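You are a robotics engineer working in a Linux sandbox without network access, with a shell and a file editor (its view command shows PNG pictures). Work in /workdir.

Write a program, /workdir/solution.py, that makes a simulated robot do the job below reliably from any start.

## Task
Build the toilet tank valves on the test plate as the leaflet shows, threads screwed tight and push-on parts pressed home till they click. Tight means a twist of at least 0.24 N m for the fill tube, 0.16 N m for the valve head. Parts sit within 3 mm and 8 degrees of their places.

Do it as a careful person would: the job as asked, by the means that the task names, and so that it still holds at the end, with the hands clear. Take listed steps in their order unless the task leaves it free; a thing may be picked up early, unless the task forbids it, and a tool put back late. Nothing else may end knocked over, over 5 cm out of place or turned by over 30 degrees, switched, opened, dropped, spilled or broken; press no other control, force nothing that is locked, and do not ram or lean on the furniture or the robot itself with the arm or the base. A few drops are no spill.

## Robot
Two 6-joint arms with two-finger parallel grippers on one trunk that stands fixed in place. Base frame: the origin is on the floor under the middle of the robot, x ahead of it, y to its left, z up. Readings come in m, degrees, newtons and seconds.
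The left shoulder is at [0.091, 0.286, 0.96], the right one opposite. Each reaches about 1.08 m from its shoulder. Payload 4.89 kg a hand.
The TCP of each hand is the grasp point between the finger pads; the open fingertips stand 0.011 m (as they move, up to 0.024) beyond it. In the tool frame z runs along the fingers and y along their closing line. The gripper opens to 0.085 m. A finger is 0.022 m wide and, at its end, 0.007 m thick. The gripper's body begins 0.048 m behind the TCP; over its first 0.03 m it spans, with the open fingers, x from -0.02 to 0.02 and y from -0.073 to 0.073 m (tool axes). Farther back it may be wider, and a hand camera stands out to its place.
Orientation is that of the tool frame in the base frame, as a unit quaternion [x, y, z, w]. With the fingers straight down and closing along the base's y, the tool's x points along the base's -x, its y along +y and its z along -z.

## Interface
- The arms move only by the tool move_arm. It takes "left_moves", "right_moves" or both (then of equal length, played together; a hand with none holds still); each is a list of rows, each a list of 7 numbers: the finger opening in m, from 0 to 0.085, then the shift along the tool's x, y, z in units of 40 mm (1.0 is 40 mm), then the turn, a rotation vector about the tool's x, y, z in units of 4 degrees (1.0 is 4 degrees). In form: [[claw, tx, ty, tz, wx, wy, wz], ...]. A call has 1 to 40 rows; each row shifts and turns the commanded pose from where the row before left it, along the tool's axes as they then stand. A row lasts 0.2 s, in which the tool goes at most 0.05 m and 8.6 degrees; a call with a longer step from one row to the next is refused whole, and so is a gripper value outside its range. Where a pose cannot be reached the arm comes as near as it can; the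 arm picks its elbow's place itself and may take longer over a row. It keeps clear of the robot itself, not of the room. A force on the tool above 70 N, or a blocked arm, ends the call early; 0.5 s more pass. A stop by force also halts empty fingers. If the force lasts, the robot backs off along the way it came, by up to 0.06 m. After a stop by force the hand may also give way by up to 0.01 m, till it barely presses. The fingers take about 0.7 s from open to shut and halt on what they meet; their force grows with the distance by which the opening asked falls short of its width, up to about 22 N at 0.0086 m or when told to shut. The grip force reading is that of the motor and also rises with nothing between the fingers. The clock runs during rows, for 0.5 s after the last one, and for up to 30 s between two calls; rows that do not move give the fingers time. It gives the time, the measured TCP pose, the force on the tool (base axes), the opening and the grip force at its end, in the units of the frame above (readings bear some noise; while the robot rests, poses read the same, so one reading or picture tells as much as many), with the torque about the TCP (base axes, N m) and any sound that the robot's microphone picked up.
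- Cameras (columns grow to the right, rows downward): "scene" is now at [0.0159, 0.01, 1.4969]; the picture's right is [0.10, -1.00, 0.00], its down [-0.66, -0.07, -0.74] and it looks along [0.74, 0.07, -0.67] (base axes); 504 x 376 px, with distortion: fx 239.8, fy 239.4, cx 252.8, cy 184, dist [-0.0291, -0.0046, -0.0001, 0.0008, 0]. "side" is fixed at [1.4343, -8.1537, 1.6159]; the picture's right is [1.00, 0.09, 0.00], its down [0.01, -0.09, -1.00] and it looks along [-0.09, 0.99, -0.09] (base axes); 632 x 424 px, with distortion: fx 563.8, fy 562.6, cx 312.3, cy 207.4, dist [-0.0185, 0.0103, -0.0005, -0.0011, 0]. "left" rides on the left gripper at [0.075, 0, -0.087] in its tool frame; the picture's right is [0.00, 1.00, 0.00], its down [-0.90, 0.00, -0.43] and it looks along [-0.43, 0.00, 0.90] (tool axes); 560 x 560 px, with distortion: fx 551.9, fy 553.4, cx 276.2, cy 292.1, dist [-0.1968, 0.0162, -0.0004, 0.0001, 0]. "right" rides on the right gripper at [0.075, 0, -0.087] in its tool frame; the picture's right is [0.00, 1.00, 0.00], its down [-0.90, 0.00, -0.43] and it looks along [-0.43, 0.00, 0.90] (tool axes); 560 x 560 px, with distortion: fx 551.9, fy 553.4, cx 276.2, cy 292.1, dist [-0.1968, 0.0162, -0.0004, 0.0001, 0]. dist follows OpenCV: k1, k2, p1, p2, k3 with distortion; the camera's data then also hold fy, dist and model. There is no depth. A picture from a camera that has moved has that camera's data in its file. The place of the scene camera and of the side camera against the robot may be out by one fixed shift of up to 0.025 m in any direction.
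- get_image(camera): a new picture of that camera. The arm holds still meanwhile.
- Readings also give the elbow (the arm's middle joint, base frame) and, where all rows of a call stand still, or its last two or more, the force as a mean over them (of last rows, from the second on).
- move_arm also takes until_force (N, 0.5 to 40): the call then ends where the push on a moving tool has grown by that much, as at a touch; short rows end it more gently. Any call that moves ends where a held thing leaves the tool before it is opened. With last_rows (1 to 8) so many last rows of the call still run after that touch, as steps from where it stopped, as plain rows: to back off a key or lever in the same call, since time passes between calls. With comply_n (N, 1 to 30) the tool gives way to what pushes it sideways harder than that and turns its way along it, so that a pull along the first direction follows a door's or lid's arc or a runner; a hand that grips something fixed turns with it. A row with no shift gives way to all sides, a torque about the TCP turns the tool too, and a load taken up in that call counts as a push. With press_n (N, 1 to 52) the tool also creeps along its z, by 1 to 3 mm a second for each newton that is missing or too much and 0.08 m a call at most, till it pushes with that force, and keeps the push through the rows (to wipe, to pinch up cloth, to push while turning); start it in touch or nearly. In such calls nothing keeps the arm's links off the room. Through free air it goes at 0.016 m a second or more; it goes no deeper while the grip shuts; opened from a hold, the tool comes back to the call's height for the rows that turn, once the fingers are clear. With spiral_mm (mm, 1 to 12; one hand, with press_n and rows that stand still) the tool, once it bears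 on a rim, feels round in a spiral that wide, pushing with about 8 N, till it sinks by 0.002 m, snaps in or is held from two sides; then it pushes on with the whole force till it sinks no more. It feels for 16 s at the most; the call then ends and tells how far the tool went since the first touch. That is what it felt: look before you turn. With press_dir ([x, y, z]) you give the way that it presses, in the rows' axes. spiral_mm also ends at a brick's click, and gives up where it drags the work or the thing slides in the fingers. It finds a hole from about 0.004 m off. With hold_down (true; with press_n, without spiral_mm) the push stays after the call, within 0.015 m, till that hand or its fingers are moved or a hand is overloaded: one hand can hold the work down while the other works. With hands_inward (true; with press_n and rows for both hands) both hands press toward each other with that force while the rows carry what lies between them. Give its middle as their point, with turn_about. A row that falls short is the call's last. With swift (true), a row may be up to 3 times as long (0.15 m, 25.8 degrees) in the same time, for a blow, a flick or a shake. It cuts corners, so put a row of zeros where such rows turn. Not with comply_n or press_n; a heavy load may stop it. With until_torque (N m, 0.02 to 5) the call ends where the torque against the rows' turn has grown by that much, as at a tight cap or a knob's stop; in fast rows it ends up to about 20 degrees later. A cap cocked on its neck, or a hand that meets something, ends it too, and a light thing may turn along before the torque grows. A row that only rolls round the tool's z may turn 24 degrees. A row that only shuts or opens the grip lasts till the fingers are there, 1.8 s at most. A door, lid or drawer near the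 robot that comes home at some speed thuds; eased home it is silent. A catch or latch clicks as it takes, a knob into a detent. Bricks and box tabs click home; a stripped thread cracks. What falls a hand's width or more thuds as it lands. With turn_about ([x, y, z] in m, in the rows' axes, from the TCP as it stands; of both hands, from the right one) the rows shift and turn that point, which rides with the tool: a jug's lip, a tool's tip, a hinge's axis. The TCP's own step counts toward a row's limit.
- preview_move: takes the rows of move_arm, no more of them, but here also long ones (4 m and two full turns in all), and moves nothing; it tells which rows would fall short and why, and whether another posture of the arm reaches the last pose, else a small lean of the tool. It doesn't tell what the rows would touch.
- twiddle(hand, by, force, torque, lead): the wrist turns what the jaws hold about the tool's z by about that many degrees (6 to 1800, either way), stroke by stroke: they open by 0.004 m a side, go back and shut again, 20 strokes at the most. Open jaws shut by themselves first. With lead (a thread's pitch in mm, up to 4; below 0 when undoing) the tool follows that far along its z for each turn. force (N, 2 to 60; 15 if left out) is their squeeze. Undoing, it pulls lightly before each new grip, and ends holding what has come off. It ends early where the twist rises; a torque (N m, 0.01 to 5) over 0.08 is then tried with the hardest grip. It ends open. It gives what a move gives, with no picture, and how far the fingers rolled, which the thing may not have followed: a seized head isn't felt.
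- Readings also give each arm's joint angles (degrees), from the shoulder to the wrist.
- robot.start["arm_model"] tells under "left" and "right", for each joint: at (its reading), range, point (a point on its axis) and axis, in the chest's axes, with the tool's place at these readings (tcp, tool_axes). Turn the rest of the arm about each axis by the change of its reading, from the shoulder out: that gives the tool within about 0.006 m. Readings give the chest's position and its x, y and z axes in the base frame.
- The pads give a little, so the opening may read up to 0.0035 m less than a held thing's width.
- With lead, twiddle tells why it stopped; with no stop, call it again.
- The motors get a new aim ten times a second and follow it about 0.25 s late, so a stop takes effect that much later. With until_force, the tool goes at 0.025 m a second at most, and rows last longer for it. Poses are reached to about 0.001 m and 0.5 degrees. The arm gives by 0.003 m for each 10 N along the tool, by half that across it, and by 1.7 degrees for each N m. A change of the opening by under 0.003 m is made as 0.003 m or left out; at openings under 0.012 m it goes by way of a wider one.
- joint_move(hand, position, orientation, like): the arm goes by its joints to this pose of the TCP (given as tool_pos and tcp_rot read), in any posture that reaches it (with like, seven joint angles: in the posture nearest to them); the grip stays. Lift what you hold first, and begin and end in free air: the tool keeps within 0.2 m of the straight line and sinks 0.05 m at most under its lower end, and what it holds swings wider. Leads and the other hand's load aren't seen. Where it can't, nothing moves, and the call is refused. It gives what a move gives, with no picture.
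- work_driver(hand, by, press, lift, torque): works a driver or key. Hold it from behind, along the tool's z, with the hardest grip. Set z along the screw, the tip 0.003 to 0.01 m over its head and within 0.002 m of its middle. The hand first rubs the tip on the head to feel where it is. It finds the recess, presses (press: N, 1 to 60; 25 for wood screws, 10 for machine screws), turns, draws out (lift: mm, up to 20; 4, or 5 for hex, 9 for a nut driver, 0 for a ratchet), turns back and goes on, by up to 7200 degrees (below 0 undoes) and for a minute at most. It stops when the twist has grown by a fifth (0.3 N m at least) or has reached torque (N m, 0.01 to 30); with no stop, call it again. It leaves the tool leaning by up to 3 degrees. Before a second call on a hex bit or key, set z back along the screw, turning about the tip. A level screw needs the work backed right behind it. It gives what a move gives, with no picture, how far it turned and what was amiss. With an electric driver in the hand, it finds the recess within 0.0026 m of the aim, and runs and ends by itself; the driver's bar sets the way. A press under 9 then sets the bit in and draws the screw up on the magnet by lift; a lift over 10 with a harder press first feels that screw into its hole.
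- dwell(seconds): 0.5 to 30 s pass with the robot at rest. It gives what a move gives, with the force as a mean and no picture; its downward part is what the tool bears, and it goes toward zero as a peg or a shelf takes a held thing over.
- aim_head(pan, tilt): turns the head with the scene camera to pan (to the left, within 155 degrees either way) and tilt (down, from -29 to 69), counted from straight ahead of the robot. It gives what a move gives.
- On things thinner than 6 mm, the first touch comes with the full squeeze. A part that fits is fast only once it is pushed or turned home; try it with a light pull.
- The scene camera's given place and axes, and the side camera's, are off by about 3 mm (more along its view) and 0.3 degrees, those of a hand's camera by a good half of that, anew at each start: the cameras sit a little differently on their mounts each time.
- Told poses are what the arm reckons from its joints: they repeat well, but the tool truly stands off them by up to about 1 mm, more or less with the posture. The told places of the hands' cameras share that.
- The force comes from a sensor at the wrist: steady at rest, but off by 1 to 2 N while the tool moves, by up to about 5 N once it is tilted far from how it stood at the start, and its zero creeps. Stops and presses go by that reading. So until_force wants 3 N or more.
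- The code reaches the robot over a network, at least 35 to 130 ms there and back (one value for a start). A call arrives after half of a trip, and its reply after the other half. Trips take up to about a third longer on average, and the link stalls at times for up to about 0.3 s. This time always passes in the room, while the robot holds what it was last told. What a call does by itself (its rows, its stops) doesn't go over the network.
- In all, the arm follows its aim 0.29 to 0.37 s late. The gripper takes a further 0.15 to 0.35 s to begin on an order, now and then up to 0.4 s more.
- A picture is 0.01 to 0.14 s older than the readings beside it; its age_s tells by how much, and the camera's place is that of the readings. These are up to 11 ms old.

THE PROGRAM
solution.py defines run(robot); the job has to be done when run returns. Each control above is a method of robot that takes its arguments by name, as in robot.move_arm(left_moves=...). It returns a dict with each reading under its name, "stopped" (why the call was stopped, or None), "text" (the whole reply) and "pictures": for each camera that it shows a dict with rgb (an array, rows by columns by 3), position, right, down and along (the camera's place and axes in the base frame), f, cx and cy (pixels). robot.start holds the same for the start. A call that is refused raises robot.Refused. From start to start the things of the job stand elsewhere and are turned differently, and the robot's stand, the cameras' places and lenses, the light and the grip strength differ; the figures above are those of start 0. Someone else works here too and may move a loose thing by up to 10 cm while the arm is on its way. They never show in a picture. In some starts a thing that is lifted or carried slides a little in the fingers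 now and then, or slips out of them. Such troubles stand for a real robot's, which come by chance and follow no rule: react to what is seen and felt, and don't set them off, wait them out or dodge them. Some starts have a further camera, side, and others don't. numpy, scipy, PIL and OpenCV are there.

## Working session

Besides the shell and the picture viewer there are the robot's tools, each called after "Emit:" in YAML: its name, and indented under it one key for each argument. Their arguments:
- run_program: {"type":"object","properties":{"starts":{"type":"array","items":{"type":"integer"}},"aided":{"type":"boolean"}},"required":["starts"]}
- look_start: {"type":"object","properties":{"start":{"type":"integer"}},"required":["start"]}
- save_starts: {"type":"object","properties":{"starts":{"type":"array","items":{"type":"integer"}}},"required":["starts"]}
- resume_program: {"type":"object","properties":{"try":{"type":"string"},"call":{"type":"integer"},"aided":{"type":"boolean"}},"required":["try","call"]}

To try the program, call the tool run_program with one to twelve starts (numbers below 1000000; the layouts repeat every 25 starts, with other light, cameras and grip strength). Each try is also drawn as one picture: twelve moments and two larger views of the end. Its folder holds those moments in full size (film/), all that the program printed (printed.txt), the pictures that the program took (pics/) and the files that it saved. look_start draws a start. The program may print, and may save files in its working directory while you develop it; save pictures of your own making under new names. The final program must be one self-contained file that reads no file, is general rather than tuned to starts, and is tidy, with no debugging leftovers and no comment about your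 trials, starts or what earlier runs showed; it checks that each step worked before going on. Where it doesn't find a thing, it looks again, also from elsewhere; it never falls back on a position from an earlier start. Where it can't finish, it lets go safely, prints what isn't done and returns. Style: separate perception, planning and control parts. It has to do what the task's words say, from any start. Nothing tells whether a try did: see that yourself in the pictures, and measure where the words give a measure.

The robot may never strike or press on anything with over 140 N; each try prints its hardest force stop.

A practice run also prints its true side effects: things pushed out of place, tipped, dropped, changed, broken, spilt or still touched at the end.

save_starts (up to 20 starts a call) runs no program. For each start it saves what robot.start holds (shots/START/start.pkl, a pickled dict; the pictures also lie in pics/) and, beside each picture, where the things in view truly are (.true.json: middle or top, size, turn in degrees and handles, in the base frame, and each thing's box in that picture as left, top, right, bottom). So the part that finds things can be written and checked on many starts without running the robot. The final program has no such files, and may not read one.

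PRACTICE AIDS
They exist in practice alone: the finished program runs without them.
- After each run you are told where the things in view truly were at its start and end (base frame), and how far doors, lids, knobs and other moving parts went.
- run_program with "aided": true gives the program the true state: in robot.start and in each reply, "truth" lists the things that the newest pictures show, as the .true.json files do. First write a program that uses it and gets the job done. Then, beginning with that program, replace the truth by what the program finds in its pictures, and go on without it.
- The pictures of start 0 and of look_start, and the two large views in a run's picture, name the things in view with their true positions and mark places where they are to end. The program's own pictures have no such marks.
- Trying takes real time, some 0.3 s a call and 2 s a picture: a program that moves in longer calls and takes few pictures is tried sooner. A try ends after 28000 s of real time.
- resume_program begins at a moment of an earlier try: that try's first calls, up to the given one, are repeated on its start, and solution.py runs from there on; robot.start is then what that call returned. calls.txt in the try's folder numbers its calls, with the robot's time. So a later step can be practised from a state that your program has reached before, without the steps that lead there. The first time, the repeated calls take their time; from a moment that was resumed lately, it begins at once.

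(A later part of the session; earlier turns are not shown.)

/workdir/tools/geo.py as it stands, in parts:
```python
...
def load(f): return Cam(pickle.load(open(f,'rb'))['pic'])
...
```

```bash
cd /workdir && sed -n '/^chart leaflet/,/it left the fingers/p' runs/029_start45/log.txt | cut -c1-230; echo -----; sed -n '/^chart leaflet/,/== find shank/p' runs/029_start55/log.txt | cut -c1-150 | head -70; python tools/slips.py | tail -3
```

```text
chart leaflet [ 190. -132.  -26.] rack False
CHART missing valve head
== find valve head #37
 locate 0.79 1 (array([-80.2, 258.2, -26. ]), array([ -0.,  -0., 100.])) 
 locate 0.66 2 (array([-80.3, 258. , -26. ]), array([ -0.,  -0., 100.])) 
 found 2 views score 0.66 [-80.3 258.  -26. ] [ -0.  -0. 100.] 
== find shank gasket #41
 locate 0.99 1 (array([-127.9,  -64.5,  -26. ]), array([  0.,   0., 100.])) 
 found 1 views score 0.99 [-127.9  -64.5  -26. ] [  0.   0. 100.] 
 take right tilt 0 h 2 x 0 d 0 open 57 spot None cost 0.0
  #45 141s r 5 {'until_force': 8} [0.6935, -0.1849, 0.7905] F [0.0, -0.1, -0.6] Tz 0.01 w 0.0573 0.1  
  #48 144s r 6 {'until_force': 6} [0.693, -0.1837, 0.765] F [-0.6, -0.4, 0.2] Tz -0.01 w 0.0573 0.0  
  #50 148s r 7 {'until_force': 12} [0.6934, -0.1838, 0.7946] F [-0.5, -1.0, -0.8] Tz 0.0 w 0.0364 15.0  
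 held 0.47 moved [-0.1 -0.  -0. ] 0.0 
  #53 152s r 1 {'until_force': 8} [0.8214, -0.0256, 0.8317] F [-0.2, -0.3, -0.2] Tz 0.0 w 0.0364 15.2  
 held 0.43 moved [-0.  -0.   0.1] 0.0 
  #56 156s r 18 {'until_force': 4} [0.8209, -0.0252, 0.8196] F [-0.5, -0.2, -0.3] Tz 0.02 w 0.0364 15.5 row 6 (right hand): FORCE 
SPIRAL shank gasket [-0.1  0.3 28.3]
  #57 161s r 5 {'press_n': 8, 'spiral_mm': 5} [0.821, -0.0254, 0.7907] F [-0.3, -0.1, 0.5] Tz -0.01 w 0.0407 38.3 row 5 (right hand): it sank and bears again, or is held from two sides ['the right tool went since the first touch: 
  #58 162s r 4 {'until_force': 4} [0.821, -0.0254, 0.7907] F [-0.5, -0.3, 0.4] Tz 0.01 w 0.0407 37.7 row 3 (right hand): FORCE 
 inserted [-0.   0.1 -0.6]
 seated 0.80 [0.1 0.3 0. ] 
== find fill tube #62
 locate 0.73 1 (array([101. , 244.9,  -7.1]), array([ 53.4, -84.5,  -2.8])) 
 found 1 views score 0.73 [101.  244.9  -7.1] [ 53.4 -84.5  -2.8] 
 take left tilt -110 h 65 x 0 d 6 open 43 spot (array([-92.5, 320.2,  -8.1]), array([-99.9,   0. ,  -3.5])) cost 2.7
  #67 199s l 3 {'until_force': 8} [0.9552, 0.0742, 0.8161] F [-0.2, 1.4, 0.8] Tz -0.01 w 0.0433 0.0  
  #70 203s l 10 {'until_force': 6} [0.9562, 0.0747, 0.7729] F [-0.5, 1.1, 0.9] Tz 0.01 w 0.0433 0.1  
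  #72 206s l 7 {'until_force': 12} [0.9564, 0.0745, 0.8026] F [-0.5, 1.0, -0.6] Tz -0.01 w 0.0267 38.1  
 held 0.53 moved [ 0.2 -0.2 -0. ] 0.0 
  #74 209s l 34  [0.9334, 0.0813, 0.9276] F [-0.7, 1.3, 0.2] Tz 0.02 w 0.0 31.3 row 9 (left hand): the held thing left the tool ['heard: thud']
fill tube: it left the fingers
-----
chart leaflet [208.  92. -26.] rack False
CHART missing valve head
== find valve head #45
 locate 0.56 1 (array([158.5, 469.1, -26. ]), array([ -0.,  -0., 100.])) 
 locate 0.56 2 (array([157.6, 469.2, -24. ]), array([-2.1, -3.4, 99.9])) 
 locate 0.53 3 (array([157.4, 469.3, -24. ]), array([-2.1, -3.4, 99.9])) 
 locate 0.32 1 (array([167.7, 470.1, -26. ]), array([ -0.,  -0., 100.])) 
 locate 0.23 2 (array([167.7, 470.1, -26. ]), array([ -0.,  -0., 100.])) 
 locate 0.54 2 (array([157.2, 468.7, -24. ]), array([  1. ,   1.2, 100. ])) 
  #60 209s l 1 {'until_force': 8} [0.99, 0.4158, 0.8753] F [0.3, 1.2, 0.4] Tz -0.02 w 0.0852 0.0  
 locate 0.52 3 (array([157.2, 468.8, -24. ]), array([  1. ,   1.2, 100. ])) 
 seated 0.12 [-0.2  0.  -1.9] 
 seated 0.10 [-0.1 -0.  -2.2] 
 locate 0.45 1 (array([ 56.4, 104. ,  -9.4]), array([62.6, 13.4, 76.8])) 
 locate 0.19 2 (array([ 54.6, 102.2,  -8.8]), array([61.5, 13.2, 77.7])) 
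 locate 0.15 2 (array([ 55.1, 104.1,  -8.8]), array([60.4, 14.1, 78.5])) 
 seated 0.06 [0.1 0.  8.5] 
 locate 0.21 1 (array([221.3, 145.9,  -3. ]), array([-99.9,   0.9,  -4.4])) 
 locate 0.16 1 (array([221.1, 146.4,  -3.6]), array([-99.9,   0.2,  -4. ])) 
 locate 0.16 1 (array([ -44.1, -139.3,   29.3]), array([ 31. ,  33.5, -89. ])) 
 locate 0.25 1 (array([ -34.8, -130.7,    8.2]), array([-31.2, -34. ,  88.7])) 
 locate 0.14 1 (array([ -34.6, -142.7,   30.5]), array([-18.7,  39.8, -89.8])) 
 locate 0.22 1 (array([ -34.5, -141.6,   30.7]), array([-18.7,  39.1, -90.1])) 
 locate 0.31 1 (array([152.6, 465.6, -26. ]), array([ -0.,  -0., 100.])) 
 locate 0.35 2 (array([154.8, 466.4,  -2.4]), array([   0.,    0., -100.])) 
 locate 0.31 3 (array([155.1, 466.6,  -2.4]), array([   0.,    0., -100.])) 
 locate 0.40 1 (array([155.3, 469.3, -26. ]), array([ -0.,   0., 100.])) 
 locate 0.54 2 (array([157.9, 469.2, -26. ]), array([ -0.,   0., 100.])) 
 locate 0.47 3 (array([157.6, 469.2, -26. ]), array([ -0.,  -0., 100.])) 
 locate 0.37 1 (array([154.7, 467.6,  -2.4]), array([  -0.,   -0., -100.])) 
 locate 0.38 2 (array([155. , 466.8,  -2.4]), array([   0.,    0., -100.])) 
 locate 0.34 3 (array([155.2, 467. ,  -2.4]), array([   0.,    0., -100.])) 
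 seated 0.09 [0.  0.  4.8] 
 locate 0.17 1 (array([-54.6, -95.2,  29.1]), array([ 29.8, -68.1, -66.9])) 
 locate 0.13 1 (array([-53.7, -93.9,  29.4]), array([ 27.7, -68.3, -67.6])) 
 locate 0.29 1 (array([ -55.1, -119.7,   26.3]), array([ 93.8, -17.2, -30. ])) 
 locate 0.33 1 (array([ -48. , -101.2,   26. ]), array([ 94.9, -20.3, -24. ])) 
 locate 0.25 2 (array([ -47.7, -102. ,   24.6]), array([ 95.2, -22.6, -20.8])) 
 locate 0.27 1 (array([-40.9, 110.5,  28.9]), array([ 17.3,  30.2, -93.7])) 
 locate 0.29 1 (array([-11.6, -72.4,  26. ]), array([ 51. , -77.3, -37.8])) 
 locate 0.12 1 (array([ -2.4, 106.2,  22.3]), array([-91.4, -40.6,   0.6])) 
 locate 0.09 1 (array([ -2.4, 106.4,  22. ]), array([-91.3, -40.7,   0.4])) 
 seated 0.19 [0.  0.6 9.5] 
 locate 0.16 1 (array([  9.5, 125.6,  29.9]), array([ 50.1,  32.7, -80.1])) 
 locate 0.11 1 (array([  5.3, 125.7,  29.6]), array([ 51.1,  33.2, -79.3])) 
 locate 0.20 1 (array([204.4, 100.3, -26. ]), array([  0.,   0., 100.])) 
 locate 0.15 1 (array([202.6, 101.8, -26. ]), array([  0.,  -0., 100.])) 
 locate 0.58 1 (array([ -24.6, -163.6,   -2.3]), array([-0.1, 99.9, -4.4])) 
 locate 0.30 2 (array([ -24.7, -163.6,   -1.7]), array([-0.7, 99.9, -4.7])) 
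 locate 0.25 2 (array([ -24.3, -163.7,   -2.7]), array([-0.6, 99.9, -4.7])) 
 locate 0.22 1 (array([ -23.2, -164. ,   -3.5]), array([23.8, 97.1, -3. ])) 
 locate 0.19 1 (array([ -18.6, -163.8,   -3.6]), array([28.2, 95.9,  0.4])) 
 locate 0.20 1 (array([ 135.6, -254.1,   -3. ]), array([49.4, 86.9, -0.7])) 
 locate 0.30 1 (array([  32.9, -141.8,   -0. ]), array([  0.,  -0., 100.])) 
 locate 0.12 2 (array([  32.8, -141.9,    0. ]), array([  0.,   0., 100.])) 
 locate 0.63 1 (array([158.3, 469. , -26. ]), array([ -0.,   0., 100.])) 
 locate 0.50 2 (array([158. , 469.3, -26. ]), array([  0.,   0., 100.])) 
 locate 0.54 3 (array([157.2, 469.1, -24.2]), array([ -0.3,  -0.8, 100. ])) 
 locate 0.61 1 (array([158.2, 469. , -26. ]), array([ -0.,  -0., 100.])) 
 locate 0.56 2 (array([157.4, 469.3, -24.1]), array([-2. , -3.6, 99.9])) 
 locate 0.53 3 (array([157.3, 469.4, -24.1]), array([-2. , -3.6, 99.9])) 
 locate 0.59 1 (array([158.4, 469. , -26. ]), array([ -0.,  -0., 100.])) 
 locate 0.48 2 (array([158. , 469.1, -26. ]), array([ -0.,   0., 100.])) 
 locate 0.47 3 (array([157.5, 469.3, -26. ]), array([ -0.,   0., 100.])) 
 found 3 views score 0.54 [157.2 469.1 -24.2] [ -0.3  -0.8 100. ] 
== find shank gasket #191
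029_start44 valve cap at [-38. 185.] h 193 went 23 to [-49. 206. -26.] az 100
029_start45 fill tube at [112. 202.] h 163 Stopped: the fill tube was not found.
029_start49 flush seal at [  13. -350.] h 16 went 1 to [  14. -349.  -26.] az 100
```

```bash
cd /workdir && cat > tools/tagm.py <<'EOF'
import sys,glob,pickle,cv2,numpy as np
# montage of views: run tag|numbers  size
run,sel,size=sys.argv[1],sys.argv[2],int(sys.argv[3]); cols=int(sys.argv[4]) if len(sys.argv)>4 else 3
fs=sorted(glob.glob('/workdir/runs/%s/v*.pkl'%run))
if sel[0]=='[': ns=eval(sel); fs=[f for f in fs if int(f[-7:-4]) in ns]
else: fs=[f for f in fs if pickle.load(open(f,'rb'))['tag']==sel][:12]
ims=[cv2.putText(cv2.resize(cv2.imread(f[:-3]+'png')[::-1,::-1].copy(),(size,size),interpolation=cv2.INTER_AREA),f[-7:-4],(5,20),0,0.6,(0,0,255),2) for f in fs]
while len(ims)%cols: ims.append(np.zeros_like(ims[0]))
cv2.imwrite('/workdir/tmp/m.png',np.vstack([np.hstack(ims[i:i+cols]) for i in range(0,len(ims),cols)]))
EOF
python tools/tagm.py 029_start55 survey 480 3
```

```text
(no output)
```

View /workdir/tmp/m.png

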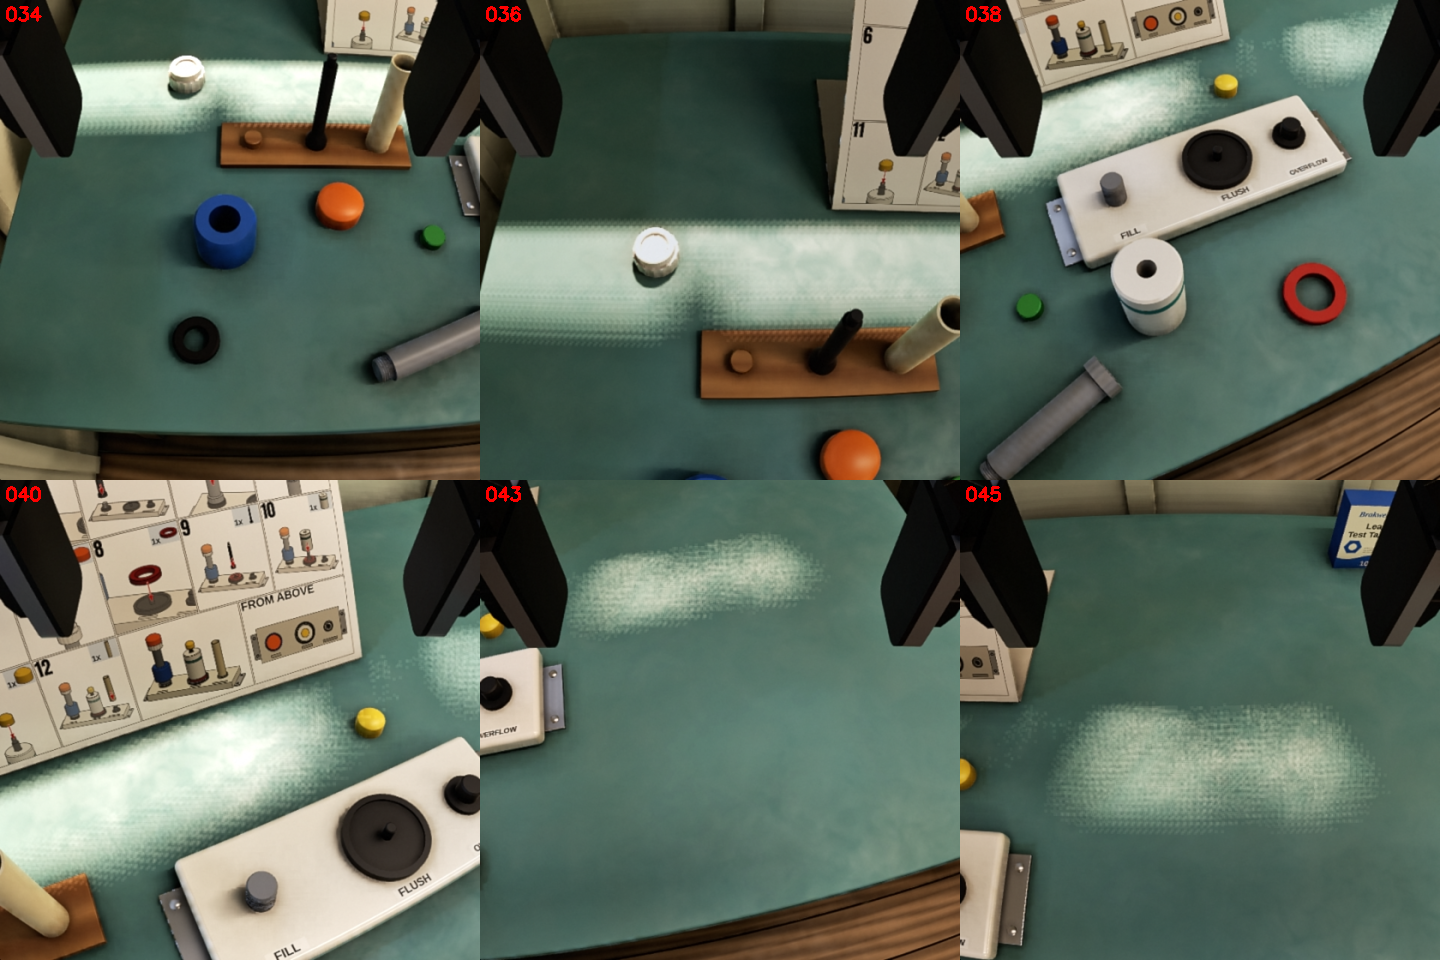

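```bash
cd /workdir && ls && wc -l src/*.py && cat tools/build.sh && ls runs | tail -20
```

```text
__pycache__
pics
runs
shots
solution.py
src
start0
tmp
tools
   121 src/00_head.py
   195 src/10_things.py
   672 src/20_perception.py
   535 src/30_planning.py
   114 src/40_control.py
   398 src/50_job.py
  2035 total
#!/bin/bash
cd /workdir
if [ "$1" = final ]; then cat src/*.py > solution.py; else cat src/*.py tools/dev.py tools/trace.py "$@" > solution.py; fi
python -m py_compile solution.py && wc -l solution.py
028_start40
028_start41
028_start42
028_start43
028_start44
028_start45
028_start46
028_start47
029_start44
029_start45
029_start48
029_start49
029_start50
029_start51
029_start52
029_start53
029_start54
029_start55
029_start56
029_start57
```

```bash
cd /workdir && cat src/00_head.py src/10_things.py
```

```text
"""Builds the toilet tank valves on the test plate, in the order of the leaflet.

The file has five parts: the things (sizes of the parts and fixtures), perception
(finding them in the hand cameras' pictures), planning (grasps and paths), control
(moves and skills of a hand) and the job itself.
Lengths are in m, angles in degrees, places in the robot's base frame.
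"""
import re
from collections import Counter
from contextlib import suppress
from dataclasses import dataclass, field
from functools import cached_property, lru_cache
from itertools import chain

import cv2
import numpy as np
from scipy.ndimage import minimum_filter1d
from scipy.spatial.transform import Rotation

UP = np.array([0.0, 0.0, 1.0])
SIDES = ("left", "right")


class Trouble(Exception):
    """A step did not go as planned; the message says how."""


class Missing(Trouble):
    """A part is nowhere to be seen."""


class OutOfReach(Trouble):
    """No hand can get to where it would have to be."""


def unit(v):
    return v / np.maximum(np.linalg.norm(v, axis=-1, keepdims=True), 1e-12)


def level(heading):
    """Horizontal unit vector(s) of a heading."""
    a = np.radians(heading)
    return np.stack([np.cos(a), np.sin(a), np.zeros_like(a)], -1)


def tilted(tilt, step):
    """Unit vectors all round at a tilt from upright, about a step apart."""
    sine, cosine = np.sin(np.radians(tilt)), np.cos(np.radians(tilt))
    return level(np.linspace(0, 360, max(round(360 * sine / step), 1), endpoint=False)) * sine + UP * cosine


def heading_of(v):
    return np.degrees(np.arctan2(v[..., 1], v[..., 0]))


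def rotation(vector):
    return Rotation.from_rotvec(vector).as_matrix()


def turn_between(a, b):
    """The smallest rotation that takes direction a to direction b."""
    normal = np.cross(a, b + (1e-9, 2e-9, 3e-9))
    return rotation(unit(normal) * np.arctan2(np.linalg.norm(normal), a @ b))


def angle_between(a, b):
    return float(np.degrees(np.arctan2(np.linalg.norm(np.cross(a, b)), a @ b)))


@dataclass
class Pose:
    """Where a round part is: the middle of its underside, and its axis."""
    base: np.ndarray
    axis: np.ndarray = field(default_factory=UP.copy)

    @property
    def way(self):
        return "upright" if self.axis[2] > 0.7 else "inverted" if self.axis[2] < -0.7 else "lying"

    def at(self, height):
        return self.base + height * self.axis

    def matches(self, other, within):
        return np.linalg.norm(self.base - other.base) < within and angle_between(self.axis, other.axis) < 15

    def raised(self, by):
        return Pose(self.base + by * UP, self.axis)


@dataclass
class Frame:
    """A place with axes (the columns of a rotation matrix): a tool pose or a fixture."""
    origin: np.ndarray
    axes: np.ndarray

    def outer(self, points):
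        return self.origin + np.asarray(points) @ self.axes.T

    def inner(self, points):
        return (np.asarray(points) - self.origin) @ self.axes

    def carry(self, pose):
        return Pose(self.outer(pose.base), self.axes @ pose.axis)

    def relate(self, pose):
        return Pose(self.inner(pose.base), pose.axis @ self.axes)

    def compose(self, other):
        return Frame(self.outer(other.origin), self.axes @ other.axes)

    def shifted(self, by):
        return Frame(self.origin + by, self.axes)

    def matches(self, other):
        return np.linalg.norm(self.origin - other.origin) < 0.04 and self.axes[:, 0] @ other.axes[:, 0] > 0.98


def fixture(origin, heading):
    return Frame(np.array(origin, float), rotation(np.radians(heading) * UP))


# ======================================================================================
# The things
# ======================================================================================

class Solid:
    """A body of revolution: the corners (radius, height, in mm) of half its cross-section.

    They run from the underside outwards, up the outside and back over the top.
    `marks` are further circles that show on it.
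    """

    def __init__(self, *corners, marks=()):
        self.corners = np.array(corners, float) / 1000
        self.marks = np.array(marks, float).reshape(-1, 2) / 1000
        self.radius, self.height = self.corners.max(0)
        self.reach = np.hypot(self.radius, self.height / 2)     # from its middle to its farthest point
        self.sides = np.roll(self.corners, -1, 0) - self.corners
        self.normals = unit(self.sides[:, ::-1] * (1, -1))
        self.sections = [(max(r, r + dr), h, h + dh) for (r, h), (dr, dh) in zip(self.corners, self.sides) if dh > 0]
        self.tops = [(r, h) for (r, h), (dr, dh) in zip(self.corners, self.sides) if dh == 0 and dr < -0.0045]

    def clearance(self, tilt):
        """How high its middle is over what it rests on, with its axis tilted that far from upright."""
        tilt = np.radians(tilt)
        return ((self.corners - (0, self.height / 2)) @ [np.sin(tilt), -np.cos(tilt)]).max(0)

    def tilt(self, way):
        """The tilt of its axis as it rests in a way."""
        level_tilts = np.arange(82, 98, 0.25)
        return {"upright": 0.0, "inverted": 180.0, "lying": level_tilts[self.clearance(level_tilts).argmin()]}[way]

    def engulfs(self, points, depth):
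        """Which points (in a frame at its base, z along its axis) lie that deep inside its outer walls."""
        out, up = np.hypot(points[:, 0], points[:, 1]), points[:, 2]
        return np.any([(out < radius - depth) & (up > max(low, depth)) & (up < min(high, self.height - depth))
                       for radius, low, high in self.sections], 0)


@dataclass(frozen=True, eq=False)
class Part:
    """A round part, and how it is fitted. Heights of the fit count from the plate's top."""
    name: str
    colour: str
    solid: Solid
    width: float            # diameter where the fingers take it
    band: tuple             # heights between which they take it
    station: str
    entry: float            # height of its underside where it first meets its seat
    home: float             # height of its underside when it is fitted
    sunk: float = 0.0       # how much of it is then out of the fingers' reach
    leeway: float = 0.005   # if it stops higher than this over where it should, it has landed on a rim
    laid_out: str = "upright"   # how it rests at first
    soft: bool = False
    reversible: bool = False    # it is the same either way up
    racked: bool = False    # it waits on a peg of the rack
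    clicks: bool = False    # it is pushed on till it clicks
    twist: float = 0.0      # torque (N m) to screw it tight with; 0 if it has no thread

    @property
    def height(self):
        return self.solid.height

    @property
    def radius(self):
        return self.solid.radius

    @property
    def slender(self):
        return self.height > 5 * self.radius

    def middle(self, pose):
        return pose.at(self.height / 2)

    def apart(self, pose, other):
        return np.linalg.norm(self.middle(pose) - self.middle(other))

    def surface(self, pose):
        """Points that outline it at a pose."""
        ring = level(np.arange(0.0, 360, 45)) @ turn_between(UP, pose.axis).T
        return np.concatenate([pose.at(height) + radius * ring for radius, low, high in self.solid.sections
                               for height in np.linspace(low, high, 2 + int((high - low) / 0.025))])

    def top(self, pose):
        """How high it reaches at a pose."""
        return max(pose.base[2], pose.at(self.height)[2]) + self.radius * np.hypot(*pose.axis[:2])


GASKET = Part("shank gasket", "black",
              Solid((11.8, 0), (21, 0), (21, 7), (19.3, 9.3), (11.8, 9.3)),
              0.041, (0, 0.010), "fill", 0.030, 0.0, soft=True)
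FILL_TUBE = Part("fill tube", "grey",
                 Solid((11, 0), (17.5, 0), (17.5, 12), (13.5, 12), (13.5, 122), (11, 122), (11, 135), (7, 135),
                       (7, 20), (11, 20)),
                 0.027, (0.075, 0.100), "fill", 0.030, 0.010, laid_out="lying", twist=0.36)
FLOAT = Part("float cup", "blue",
             Solid((14.1, 0), (27, 0), (28.9, 2), (28.9, 42.6), (26, 48), (14.1, 48)),
             0.056, (0.030, 0.036), "fill", 0.145, 0.022)
HEAD = Part("valve head", "white",
            Solid((11, 0), (22.6, 0), (22.6, 13.6), (19.3, 15), (19.3, 22.5), (18, 23.6), (13, 23.6), (13, 21), (0, 21),
                  (0, 12), (11, 12)),
            0.044, (0.001, 0.016), "fill", 0.145, 0.133, leeway=0.003, twist=0.25)
VALVE_SEAL = Part("valve seal", "green",
                  Solid((0, 0), (12, 0), (12, 10.5), (10.5, 12), (0, 12)),
                  0.024, (0, 0.012), "fill", 0.159, 0.155, sunk=0.002, soft=True, reversible=True)
CAP = Part("valve cap", "orange",
           Solid((20, 0), (23.8, 0), (23.8, 16.5), (19, 21), (10, 23), (0, 23), (0, 18), (20, 18)),
           0.046, (0.001, 0.018), "fill", 0.167, 0.150, leeway=0.004, clicks=True)
FLUSH_SEAL = Part("flush seal", "red",
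                  Solid((18.7, 0), (30, 0), (30, 8.5), (18.7, 8.5)),
                  0.058, (0, 0.010), "flush", 0.020, 0.006, sunk=0.0015, soft=True, reversible=True)
POST = Part("guide post", "black",
            Solid((5, 0), (11.5, 0), (11.5, 8.4), (6.6, 17), (6.6, 113.4), (4.4, 113.4), (4.4, 124.5), (0, 124.5),
                  (0, 12), (5, 12)),
            0.014, (0.075, 0.095), "flush", 0.020, 0.006, racked=True, clicks=True)
CANISTER = Part("flush canister", "white",
                Solid((7.5, 0), (27, 0), (28.2, 1), (28.2, 83), (26, 85.2), (7.5, 85.2),
                      marks=((28.4, 55.5), (28.4, 61))),
                0.055, (0.060, 0.070), "flush", 0.131, 0.016)
KNOB = Part("stop knob", "yellow",
            Solid((5, 0), (14.2, 0), (14.2, 12.8), (11.6, 16.4), (5, 18), (0, 18), (0, 12), (5, 12)),
            0.028, (0.001, 0.014), "flush", 0.131, 0.119, clicks=True)
OVERFLOW = Part("overflow tube", "cream",
                Solid((11.3, 0), (13.7, 0), (13.7, 120), (11.3, 120)),
                0.027, (0.085, 0.105), "overflow", 0.022, 0.006, reversible=True, racked=True, clicks=True)
LEAFLET_ORDER = (GASKET, FILL_TUBE, FLOAT, HEAD, VALVE_SEAL, CAP, FLUSH_SEAL, POST, CANISTER, KNOB, OVERFLOW)

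# The plate's frame lies in the middle of its top; x points away from its labels, y towards "fill".
PLATE_HALF = (0.053, 0.143)
PLATE_HEIGHT = 0.026
FLANGE_HALF = (0.038, 0.162)
STATION_Y = {"fill": 0.095, "flush": -0.015, "overflow": -0.100}
STATION_SOLID = {"fill": Solid((0, 0), (10.9, 0), (10.9, 27.7), (0, 27.7)),
                 "flush": Solid((0, 0), (35.8, 0), (35.8, 8), (30.7, 8), (30.7, 6), (4.3, 6), (4.3, 18.8), (0, 18.8)),
                 "overflow": Solid((0, 0), (17.7, 0), (17.7, 5), (10.2, 5), (10.2, 19.6), (0, 19.6))}
# The bench that the plate is screwed to, in the plate's frame, and how far an arm may go beside it.
BENCH_X = (-0.25, 0.52)
REACH_X = 0.36              # no hand gets farther back on the bench
BENCH_Y = (-0.63, 0.60)     # where a part can stand, clear of the edges
WALL_Y = 0.715
# The rack's frame lies under the guide post, on the bench; its pegs stand along y.
RACK_HALF = (0.030, 0.105)
RACK_HEIGHT = 0.008
PEG_Y = (-0.070, 0.0, 0.070)
PEG = Solid((0, 0), (11, 0), (11, 10), (0, 10))
# The leaflet's frame lies in the middle of its lower edge; it leans back along x.
LEAFLET_SIZE = (0.425, 0.300)
LEAFLET_LEAN = 23.0
# The hand, in the tool's frame.
PAD_HALF = 0.011            # half the width of a finger
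CAMERA_AT = np.array([0.075, 0.0, -0.087])
CAMERA_PITCH = 25.5         # the hand camera looks this much towards the fingers
WIDEST = 0.085


def fingertip(opening):
    """How far the fingertips stand beyond the TCP; they swing on an arc as they open."""
    return np.sqrt(0.057 ** 2 - (opening / 2 - 0.0055) ** 2) - 0.0326


@dataclass
class World:
    """What is known of the bench."""
    plate: Frame
    rack: Frame = None
    leaflet: Frame = None
    poses: dict = field(default_factory=dict)       # part -> Pose, for all that are not in a hand
    fitted: list = field(default_factory=list)
    fallen: set = field(default_factory=set)        # parts that may have come to rest any way up
    calibrated: bool = False                        # till then the plate's frame is only a rough one
    surveyed: bool = False                          # till then anything may stand on the bench

    @property
    def bench_z(self):
        return self.plate.origin[2] - PLATE_HEIGHT

    def station(self, name, height=0.0):
        return Pose(self.plate.outer([0, STATION_Y[name], height]))

    def place_of(self, part):
        return self.station(part.station, part.home)

    def beside_plate(self, points):
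        """How far points lie outside the plate's outline; below 0 over it."""
        return (abs(self.plate.inner(points)[:, :2]) - PLATE_HALF).max(1)

    def on_seat(self, part, pose):
        """Whether a part at a pose is over its station."""
        return pose.way == "upright" and np.linalg.norm((pose.base - self.place_of(part).base)[:2]) < 0.008

    def entered(self, part, pose):
        """Whether a part at a pose has gone onto its seat, and does not just rest on the rim."""
        x, y, z = pose.base - self.station(part.station, part.entry).base
        return angle_between(pose.axis, UP) < 5 and np.hypot(x, y) < 0.003 and z < -0.002
```

```bash
cd /workdir && sed -n 1,340p src/20_perception.py
```

```text
# ======================================================================================
# Perception
# ======================================================================================

# Ranges of hue (degrees), saturation and brightness; the last says whether the bench's teal is ruled out.
COLOURS = {"red": ((-10, 12), (0.45, 1), (0.10, 1), False),
           "orange": ((16, 50), (0.45, 1), (0.12, 1), False),
           "yellow": ((40, 64), (0.35, 1), (0.12, 1), False),
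           "green": ((100, 135), (0.40, 1), (0.06, 1), False),
           "blue": ((208, 232), (0.35, 1), (0.08, 1), False),
           "cream": ((25, 75), (0.10, 0.50), (0.25, 1), False),
           "white": ((-180, 180), (0, 0.22), (0.42, 1), True),
           "grey": ((-180, 180), (0, 0.30), (0.12, 0.90), True),
           "black": ((-180, 180), (0, 1), (0, 0.55), True),
           "not teal": ((-180, 180), (0, 1), (0, 1), True)}
SEEN = 0.42                 # a part counts as seen from this score on,
CLEAR = 0.65                # as clearly seen from this one,
CERTAIN = 0.80              # and from this one there is no need to look for a better fit
FAINT = 0.30                # below this one it is not where it was thought to be
HUNCH = 0.20                # and below this one a place is not worth a closer look
# How far a fit expects a part to be off sideways, in height, and in tilt (radians).
STANDING = (0.005, 1e-6, 1e-6)
LEANING = (0.005, 0.002, 0.05)
SEATED = (0.001, 0.004, 0.01)
ASKEW = (0.005, 0.008, 0.25)


@dataclass
class Sighting:
    pose: Pose
    score: float


class View:
    """A picture of a hand camera, with the fingers masked out.

    `mount` is the camera's true place in the frame of its told place.
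    """

    def __init__(self, picture, tool, opening, mount=None):
        u, _, vt = np.linalg.svd(np.array([picture[key] for key in ("right", "down", "along")], float).T)
        self.told = Frame(np.array(picture["position"], float), u @ vt)
        self.focal = np.array([picture["f"], picture.get("fy", picture["f"])])
        self.centre = np.array([picture["cx"], picture["cy"]])
        self.distortion = np.array(picture.get("dist", np.zeros(5)), float)
        self.rgb = np.asarray(picture["rgb"])
        self.picture, self.tool, self.opening, self.mount = picture, tool, opening, mount
        self.camera = self.told if mount is None else self.told.compose(mount)
        self._reduced, self._tints = {}, {}

    def reduced(self, distance):
        """This view with pixels of about a millimetre at a distance."""
        steps = max(round(2 * np.log2(0.0009 * self.focal[0] / distance)), 0)
        if steps and steps not in self._reduced:
            rgb = cv2.resize(self.rgb, None, fx=0.5 ** (steps / 2), fy=0.5 ** (steps / 2), interpolation=cv2.INTER_AREA)
            (f, fy), (cx, cy) = self.focal * 0.5 ** (steps / 2), (self.centre + 0.5) * 0.5 ** (steps / 2) - 0.5
            self._reduced[steps] = View(dict(self.picture, rgb=rgb, f=f, fy=fy, cx=cx, cy=cy),
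                                        self.tool, self.opening, self.mount)
        return self._reduced.get(steps, self)

    def project(self, points, camera=None):
        """Pixels of points, as complex numbers; far off the picture for what the lens can't show."""
        local = (camera or self.camera).inner(points)
        depth = np.maximum(local[..., 2], 1e-4)
        x, y = local[..., 0] / depth, local[..., 1] / depth
        k1, k2, p1, p2, k3 = self.distortion
        rr = x * x + y * y
        stretch = 1 + rr * (k1 + rr * (k2 + rr * k3))
        u = (x * stretch + 2 * p1 * x * y + p2 * (rr + 2 * x * x)) * self.focal[0] + self.centre[0]
        v = (y * stretch + 2 * p2 * x * y + p1 * (rr + 2 * y * y)) * self.focal[1] + self.centre[1]
        return np.where(rr < 1.2, u + 1j * v, -1e3)

    def read(self, image, pixels):
        """An image's values at the nearest pixels."""
        rows, columns = image.shape[:2]
        return image[np.clip(pixels.imag + 0.5, 0, rows - 1).astype(int),
                     np.clip(pixels.real + 0.5, 0, columns - 1).astype(int)]

    @cached_property
    def free(self):
        """Where neither the picture's border nor a finger is."""
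        mask = np.zeros(self.rgb.shape[:2], np.uint8)
        mask[3:-3, 3:-3] = 1
        end = fingertip(self.opening)
        for sign in (-1, 1):
            for half, out, back in ((0.012, (-0.001, 0.009), (-0.001, 0.04)), (0.009, (0, 0.016), (0.004, 0.04)),
                                    (0.015, (0.004, 0.04), (0.027, 0.05)), (0.020, (0.004, 0.06), (0.04, 0.06))):
                x, y, z = np.meshgrid((-half, half), sign * (self.opening / 2 + np.linspace(*out, 4)),
                                      end - np.linspace(*back, 4))
                pixels = self.project(self.tool.outer(np.stack([x, y, z], -1).reshape(-1, 3)))
                corners = np.array([(p.real, p.imag) for p in pixels if p != -1e3], np.int32)
                if len(corners):
                    cv2.fillConvexPoly(mask, cv2.convexHull(corners), 0)
        return mask.astype(bool)

    def sees(self, points):
        return self.read(self.free, self.project(points))

    @cached_property
    def rays(self):
        """Lines of sight through every third free pixel."""
        pixels = 3.0 * np.argwhere(self.free[::3, ::3])[:, None, ::-1]
        lens = np.array([[self.focal[0], 0, self.centre[0]], [0, self.focal[1], self.centre[1]], [0, 0, 1]])
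        flat = cv2.undistortPoints(pixels, lens, self.distortion)[:, 0]
        return unit(np.pad(flat, ((0, 0), (0, 1)), constant_values=1) @ self.camera.axes.T)

    def ground(self, height):
        """The points at a height that the rays meet."""
        rays = self.rays[self.rays[:, 2] < -0.3]
        return self.camera.origin + rays * (height - self.camera.origin[2]) / rays[:, 2:]

    def tint(self, colour):
        """For each pixel, how well it matches a colour (0 to 1)."""
        if colour not in self._tints:
            rgb = cv2.blur(self.rgb.astype(np.float32), (3, 3)) / 255
            hue, saturation, brightness = cv2.split(cv2.cvtColor(rgb, cv2.COLOR_RGB2HSV))
            hues, saturations, brightnesses, not_teal = COLOURS[colour]
            hue = (hue - np.mean(hues) + 180) % 360 + np.mean(hues) - 180
            match = np.float32(1)
            for image, (low, high), fade in ((hue, hues, 10), (saturation, saturations, 0.15),
                                             (brightness, brightnesses, 0.15)):
                match = match * np.clip(1 + np.minimum(image - low, high - image) / fade, 0, 1)
            if not_teal:
                teal = (rgb[..., 1] - rgb[..., 0]) / (rgb[..., 1] + 0.06)
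                match = match * np.clip((0.17 - teal) / 0.08, 0, 1)
            if colour == "black":       # it looks grey only in full sun, so the darker the likelier
                match = match * np.interp(brightness, (0.14, 0.26), (1, 0.62))
            self._tints = {colour: match * self.free}
        return self._tints[colour]

    @cached_property
    def tones(self):
        """The smoothed picture on a nearly logarithmic scale, on which shade does not weaken edges."""
        return np.log(cv2.GaussianBlur(self.rgb.astype(np.float32), (0, 0), 1.0) + 24)

    @cached_property
    def edges(self):
        """For each pixel the direction across the nearest edge, doubled, and up to 1 long."""
        across, down = (cv2.Sobel(self.tones, -1, *order, scale=1 / 8) for order in ((1, 0), (0, 1)))
        cosine, sine, power = (cv2.GaussianBlur(image.sum(-1), (0, 0), 1.3) for image in
                               (across ** 2 - down ** 2, 2 * across * down, across ** 2 + down ** 2))
        return (cosine + 1j * sine) / (power + 0.03 ** 2) * self.free

    @cached_property
    def printed(self):
        """For each pixel, how much it looks like paper with thin dark lines on it (0 to 1)."""
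        ink = cv2.morphologyEx(self.tones.mean(-1), cv2.MORPH_BLACKHAT, np.ones((5, 5)))
        paper = cv2.morphologyEx(self.tint("not teal"), cv2.MORPH_OPEN, np.ones((5, 5)))
        return np.clip(cv2.blur(np.clip(ink / 0.1, 0, 1) * paper, (17, 17)) / 0.1, 0, 1) * paper

    def nearest_edges(self, pixels, normals, reach):
        """How far along its normal each pixel lies from the likeliest edge, and how clear that is (0 to 1)."""
        steps = np.arange(-np.ceil(2 * reach) - 3, np.ceil(2 * reach) + 4) / 2
        spots = pixels[:, None] + normals[:, None] * steps
        tones = sum(cv2.remap(self.tones, (spots + aside * normals[:, None]).real.astype(np.float32),
                              (spots + aside * normals[:, None]).imag.astype(np.float32), cv2.INTER_LINEAR)
                    for aside in (-1.5j, 0, 1.5j)) / 3
        slope = np.linalg.norm(tones[:, 2:] - tones[:, :-2], axis=-1)
        slope = (slope[:, :-2] + 2 * slope[:, 1:-1] + slope[:, 2:]) / 4
        before, here, after, steps = slope[:, :-2], slope[:, 1:-1], slope[:, 2:], steps[3:-3]
        agreement = (self.read(self.edges, spots[:, 3:-3]) * np.conj(normals[:, None]) ** 2).real
        clarity = np.clip(1.5 * agreement, 0, 1) * (here > before) * (here >= after)
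        pick = (np.arange(len(pixels)), (clarity * np.sqrt(here) * np.exp(-(steps / reach) ** 2)).argmax(1))
        bend = np.minimum(before[pick] + after[pick] - 2 * here[pick], -1e-9)
        return steps[pick[1]] + np.clip((before[pick] - after[pick]) / (4 * bend), -0.5, 0.5), clarity[pick]


@lru_cache(maxsize=None)
def cross_section(solid):
    """The inside of a solid, by height and radius in tenths of a millimetre."""
    image = np.zeros((int(solid.height * 1e4) + 5, int(solid.radius * 1e4) + 5), np.uint8)
    cv2.fillPoly(image, [np.round(solid.corners * 1e4).astype(np.int32) + (0, 2)], 1)
    return cv2.erode(image, np.ones((5, 5), np.uint8)).astype(bool)


def hidden(solid, points, eye):
    """Which points the solid hides from an eye, all in a frame at its base with z along its axis."""
    rays = unit(eye - points)
    span = np.minimum(2.1 * solid.radius / np.maximum(np.hypot(rays[:, 0], rays[:, 1]), 1e-6),
                      solid.height / np.maximum(abs(rays[:, 2]), 1e-6))
    middle = np.maximum(((solid.height / 2 * UP - points) * rays).sum(-1) - span, 0)
    way = points[:, None] + rays[:, None] * (middle[:, None] + span[:, None] * np.linspace(0, 1.42, 40) ** 2)[..., None]
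    image = cross_section(solid)
    rows = np.clip(way[..., 2] * 1e4 + 2.5, 0, image.shape[0] - 1).astype(int)
    columns = np.minimum(np.hypot(way[..., 0], way[..., 1]) * 1e4 + 0.5, image.shape[1] - 1).astype(int)
    return image[rows, columns].any(1)


def outline(solid, out, up):
    """The edges that an eye at (out, 0, up) sees on a solid: points, their tangents, and points of its skin."""
    points, tangents, skin = [], [], []
    circles = list(zip(solid.corners, np.roll(solid.normals, 1, 0), solid.normals))
    for (r, h), first, second in circles + [(mark, None, None) for mark in solid.marks]:
        spokes = level(np.linspace(0, 360, int(r / 0.0004), endpoint=False))
        sight = np.stack([out * spokes[:, 0] - r, np.full(len(spokes), up - h)], -1)
        if first is None:
            shown = sight[:, 0] > 0.2 * out
        else:
            bend = first[0] * second[1] - first[1] * second[0]
            shown = (bend > 0) & (((sight @ first > 0) != (sight @ second > 0)) | (sight @ first > 0) & (bend > 0.9))
        points.append(r * spokes[shown] + h * UP)
        tangents.append(np.cross(UP, spokes[shown]))
    for (r, h), side, (outward, upward) in zip(solid.corners, solid.sides, solid.normals):
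        length = np.linalg.norm(side)
        count = int(length / 0.003)
        rings = np.array([r, h]) + side * (np.arange(count)[:, None] + 0.5) / max(count, 1)
        grazing = (outward * r - upward * (up - h)) / max(outward * out, 1e-9)
        if outward > 0 and abs(grazing) < 1:
            for spoke in level(np.degrees(np.arccos(grazing)) * np.array([-1, 1])):
                points.append(rings[:, :1] * spoke + rings[:, 1:] * UP)
                tangents.append(np.tile((side[0] * spoke + side[1] * UP) / length, (len(rings), 1)))
        for radius, height in rings[len(rings) % 3 // 2::3] if outward >= 0 else ():
            spokes = level(np.linspace(0, 360, 1 + int(radius / 0.001), endpoint=False))
            facing = outward * (out * spokes[:, 0] - radius) + upward * (up - height)
            skin.append(radius * spokes[facing > 0.3 * np.hypot(out, up - height)] + height * UP)
    points, tangents, skin = (np.concatenate(rows) for rows in (points, tangents, skin))
    eye = np.array([out, 0.0, up])
    shown = ~hidden(solid, points, eye)
    return points[shown], tangents[shown], skin[~hidden(solid, skin, eye)]


def facing_axes(axes, towards):
    """Frames' axes with z along the given ones and x pointing as nearly as can be in a direction."""
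    y = unit(np.cross(axes, towards + (1e-7, 2e-7, 0)))
    return np.stack([np.cross(y, axes), y, axes], -1)


def seen_outline(view, solid, pose, camera=None):
    """The outline of a solid at a pose in a view, in the base frame."""
    eye = (camera or view.camera).origin
    frame = Frame(pose.base, facing_axes(pose.axis, eye - pose.base))
    points, tangents, skin = outline(solid, *frame.inner(eye)[::2])
    return frame.outer(points), tangents @ frame.axes.T, frame.outer(skin)


def align(scene, spread, reaches=(0.003, 0.002, 0.001, 0.0006, 0.0006), cover=()):
    """Fits outlines to pictures; gives the best parameters and the share of the outlines that then lie on edges.

    scene(parameters) lists (view, camera, solid, pose). The parameters start at 0 and are expected within
    `spread` of it. Edges are sought within `reaches`, a step each. `cover` lists (solid, pose) in the way.
    """
    spread = np.asarray(spread, float)
    values, support = np.zeros(len(spread)), 0.0
    for reach in reaches:
        nudged = [scene(values + 1e-3 * spread * (np.arange(len(spread)) == i)) for i in range(len(spread))]
        slopes, misses, weights, hits, directions = [], [], [], [], []
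        for k, (view, camera, solid, pose) in enumerate(scene(values)):
            points, tangents, _ = seen_outline(view, solid, pose, camera)
            pixels = view.project(points, camera)
            shown = view.read(view.free, pixels) & ~covered(points, camera.origin, cover)
            if shown.sum() < 6:
                continue
            points, pixels = points[shown], pixels[shown]
            along = view.project(points + 1e-4 * tangents[shown], camera) - pixels
            normals = 1j * along / np.maximum(abs(along), 1e-9)
            scale = view.focal[0] / np.linalg.norm(pose.at(solid.height / 2) - camera.origin)
            miss, clarity = view.nearest_edges(pixels, normals, max(reach * scale, 1.5))
            moved = []
            for _, other_camera, _, other in (items[k] for items in nudged):
                shifted = other.base + (points - pose.base) @ turn_between(pose.axis, other.axis).T
                moved.append(((view.project(shifted, other_camera) - pixels) * np.conj(normals)).real / 1e-3)
            slopes.append(np.array(moved).T / scale)
            misses.append(miss / scale)
            weights.append(clarity)
            hits.append(clarity * (abs(miss) < max(0.0006 * scale, 1.3)))
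            directions.append(normals)
        if not slopes:
            return values, 0.0
        slopes, misses, weights = (np.concatenate(rows) for rows in (slopes, misses, weights))
        support = np.average(np.concatenate(hits), weights=np.concatenate([rarity(rows) for rows in directions]))
        step = np.zeros(len(spread))
        for tolerance in (reach, reach / 2, reach / 3, reach / 3):
            trust = weights / (1 + ((misses - slopes @ step) / tolerance) ** 2) / 0.0012 ** 2
            step = np.linalg.solve(slopes.T @ (slopes * trust[:, None]) + np.eye(len(spread)),
                                   slopes.T @ (trust * misses) - values / spread)
        values = values + step * spread
    return values, support


def rarity(normals):
    """Weights that count the edges of a crowded direction for less, so that one straight line proves little."""
    spokes = np.exp(1j * np.radians(np.arange(0, 180, 10)))
    likeness = (normals[:, None] * np.conj(spokes)).real ** 16
    return ((likeness @ likeness.mean(0)) / likeness.sum(1) + 1e-6) ** -0.5


def covered(points, eye, cover):
    """Which points lie behind any of the (solid, pose) in `cover`."""
    behind, rays = np.zeros(len(points), bool), unit(points - eye)
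    for solid, pose in cover:
        near = np.linalg.norm(np.cross(rays, pose.at(solid.height / 2) - eye), axis=1) < solid.reach
        if near.any():
            frame = Frame(pose.base, facing_axes(pose.axis, eye - pose.base))
            behind[near] |= hidden(solid, frame.inner(points[near]), frame.inner(eye))
    return behind


@lru_cache(maxsize=None)
def template(solid, angle, distance):
    """The outline of a solid from a rounded angle off its axis (tens of degrees) and distance (log scale)."""
    angle, distance = np.radians(np.clip(10 * angle, 3, 177)), np.exp(distance / 2)
    return outline(solid, distance * np.sin(angle), solid.height / 2 + distance * np.cos(angle))


def rate(view, solid, colour, middles, axes, edge_count, skin_count):
    """Rough scores for many poses of a solid at once, from that many points of its edges and of its skin."""
    def some(rows, count):
        return rows[((np.arange(count) + 0.5) * len(rows) / count).astype(int)]

    sights = view.camera.origin - middles
    frames, distances = facing_axes(axes, sights), np.linalg.norm(sights, axis=1)
    angles = np.degrees(np.arccos(np.clip((sights * axes).sum(1) / distances, -1, 1)))
    keys = np.round(angles / 10) + 1j * np.round(2 * np.log(distances))
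    scores = np.ones(len(middles))
    for key in np.unique(keys):
        points, tangents, skin = template(solid, key.real, key.imag)
        like = keys == key

        def pixels(local):
            return view.project(middles[like, None] + (local - solid.height / 2 * UP) @ frames[like].swapaxes(1, 2))

        if edge_count:
            at = pixels(some(points, edge_count))
            along = pixels(some(points + 1e-4 * tangents, edge_count)) - at
            scores[like] *= -(view.read(view.edges, at) * np.conj(along) / (along + 1e-12)).real.mean(1)
        if colour is not None and len(skin):
            scores[like] *= view.read(view.tint(colour), pixels(some(skin, skin_count))).mean(1)
    return scores


def likeliest(view, solid, colour, middles, axes, count):
    """The best few of many poses, each well apart from the others; the field is narrowed in rounds."""
    for edge_count, skin_count, keep in ((0, 3, 1.0), (8, 3, 3000), (60, 20, 3000)):
        scores = np.concatenate([rate(view, solid, colour, middles[i:i + 50000], axes[i:i + 50000], edge_count,
                                      skin_count) for i in range(0, len(middles) + 1, 50000)])
        order = np.argsort(-scores)[:keep] if edge_count else np.flatnonzero(scores > 0.4)
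        middles, axes, scores = middles[order], axes[order], scores[order]
    found = []
    while len(found) < count and len(scores) and scores[0] > 0.12:
        found.append(Sighting(Pose(middles[0] - solid.height / 2 * axes[0], axes[0]), scores[0]))
```

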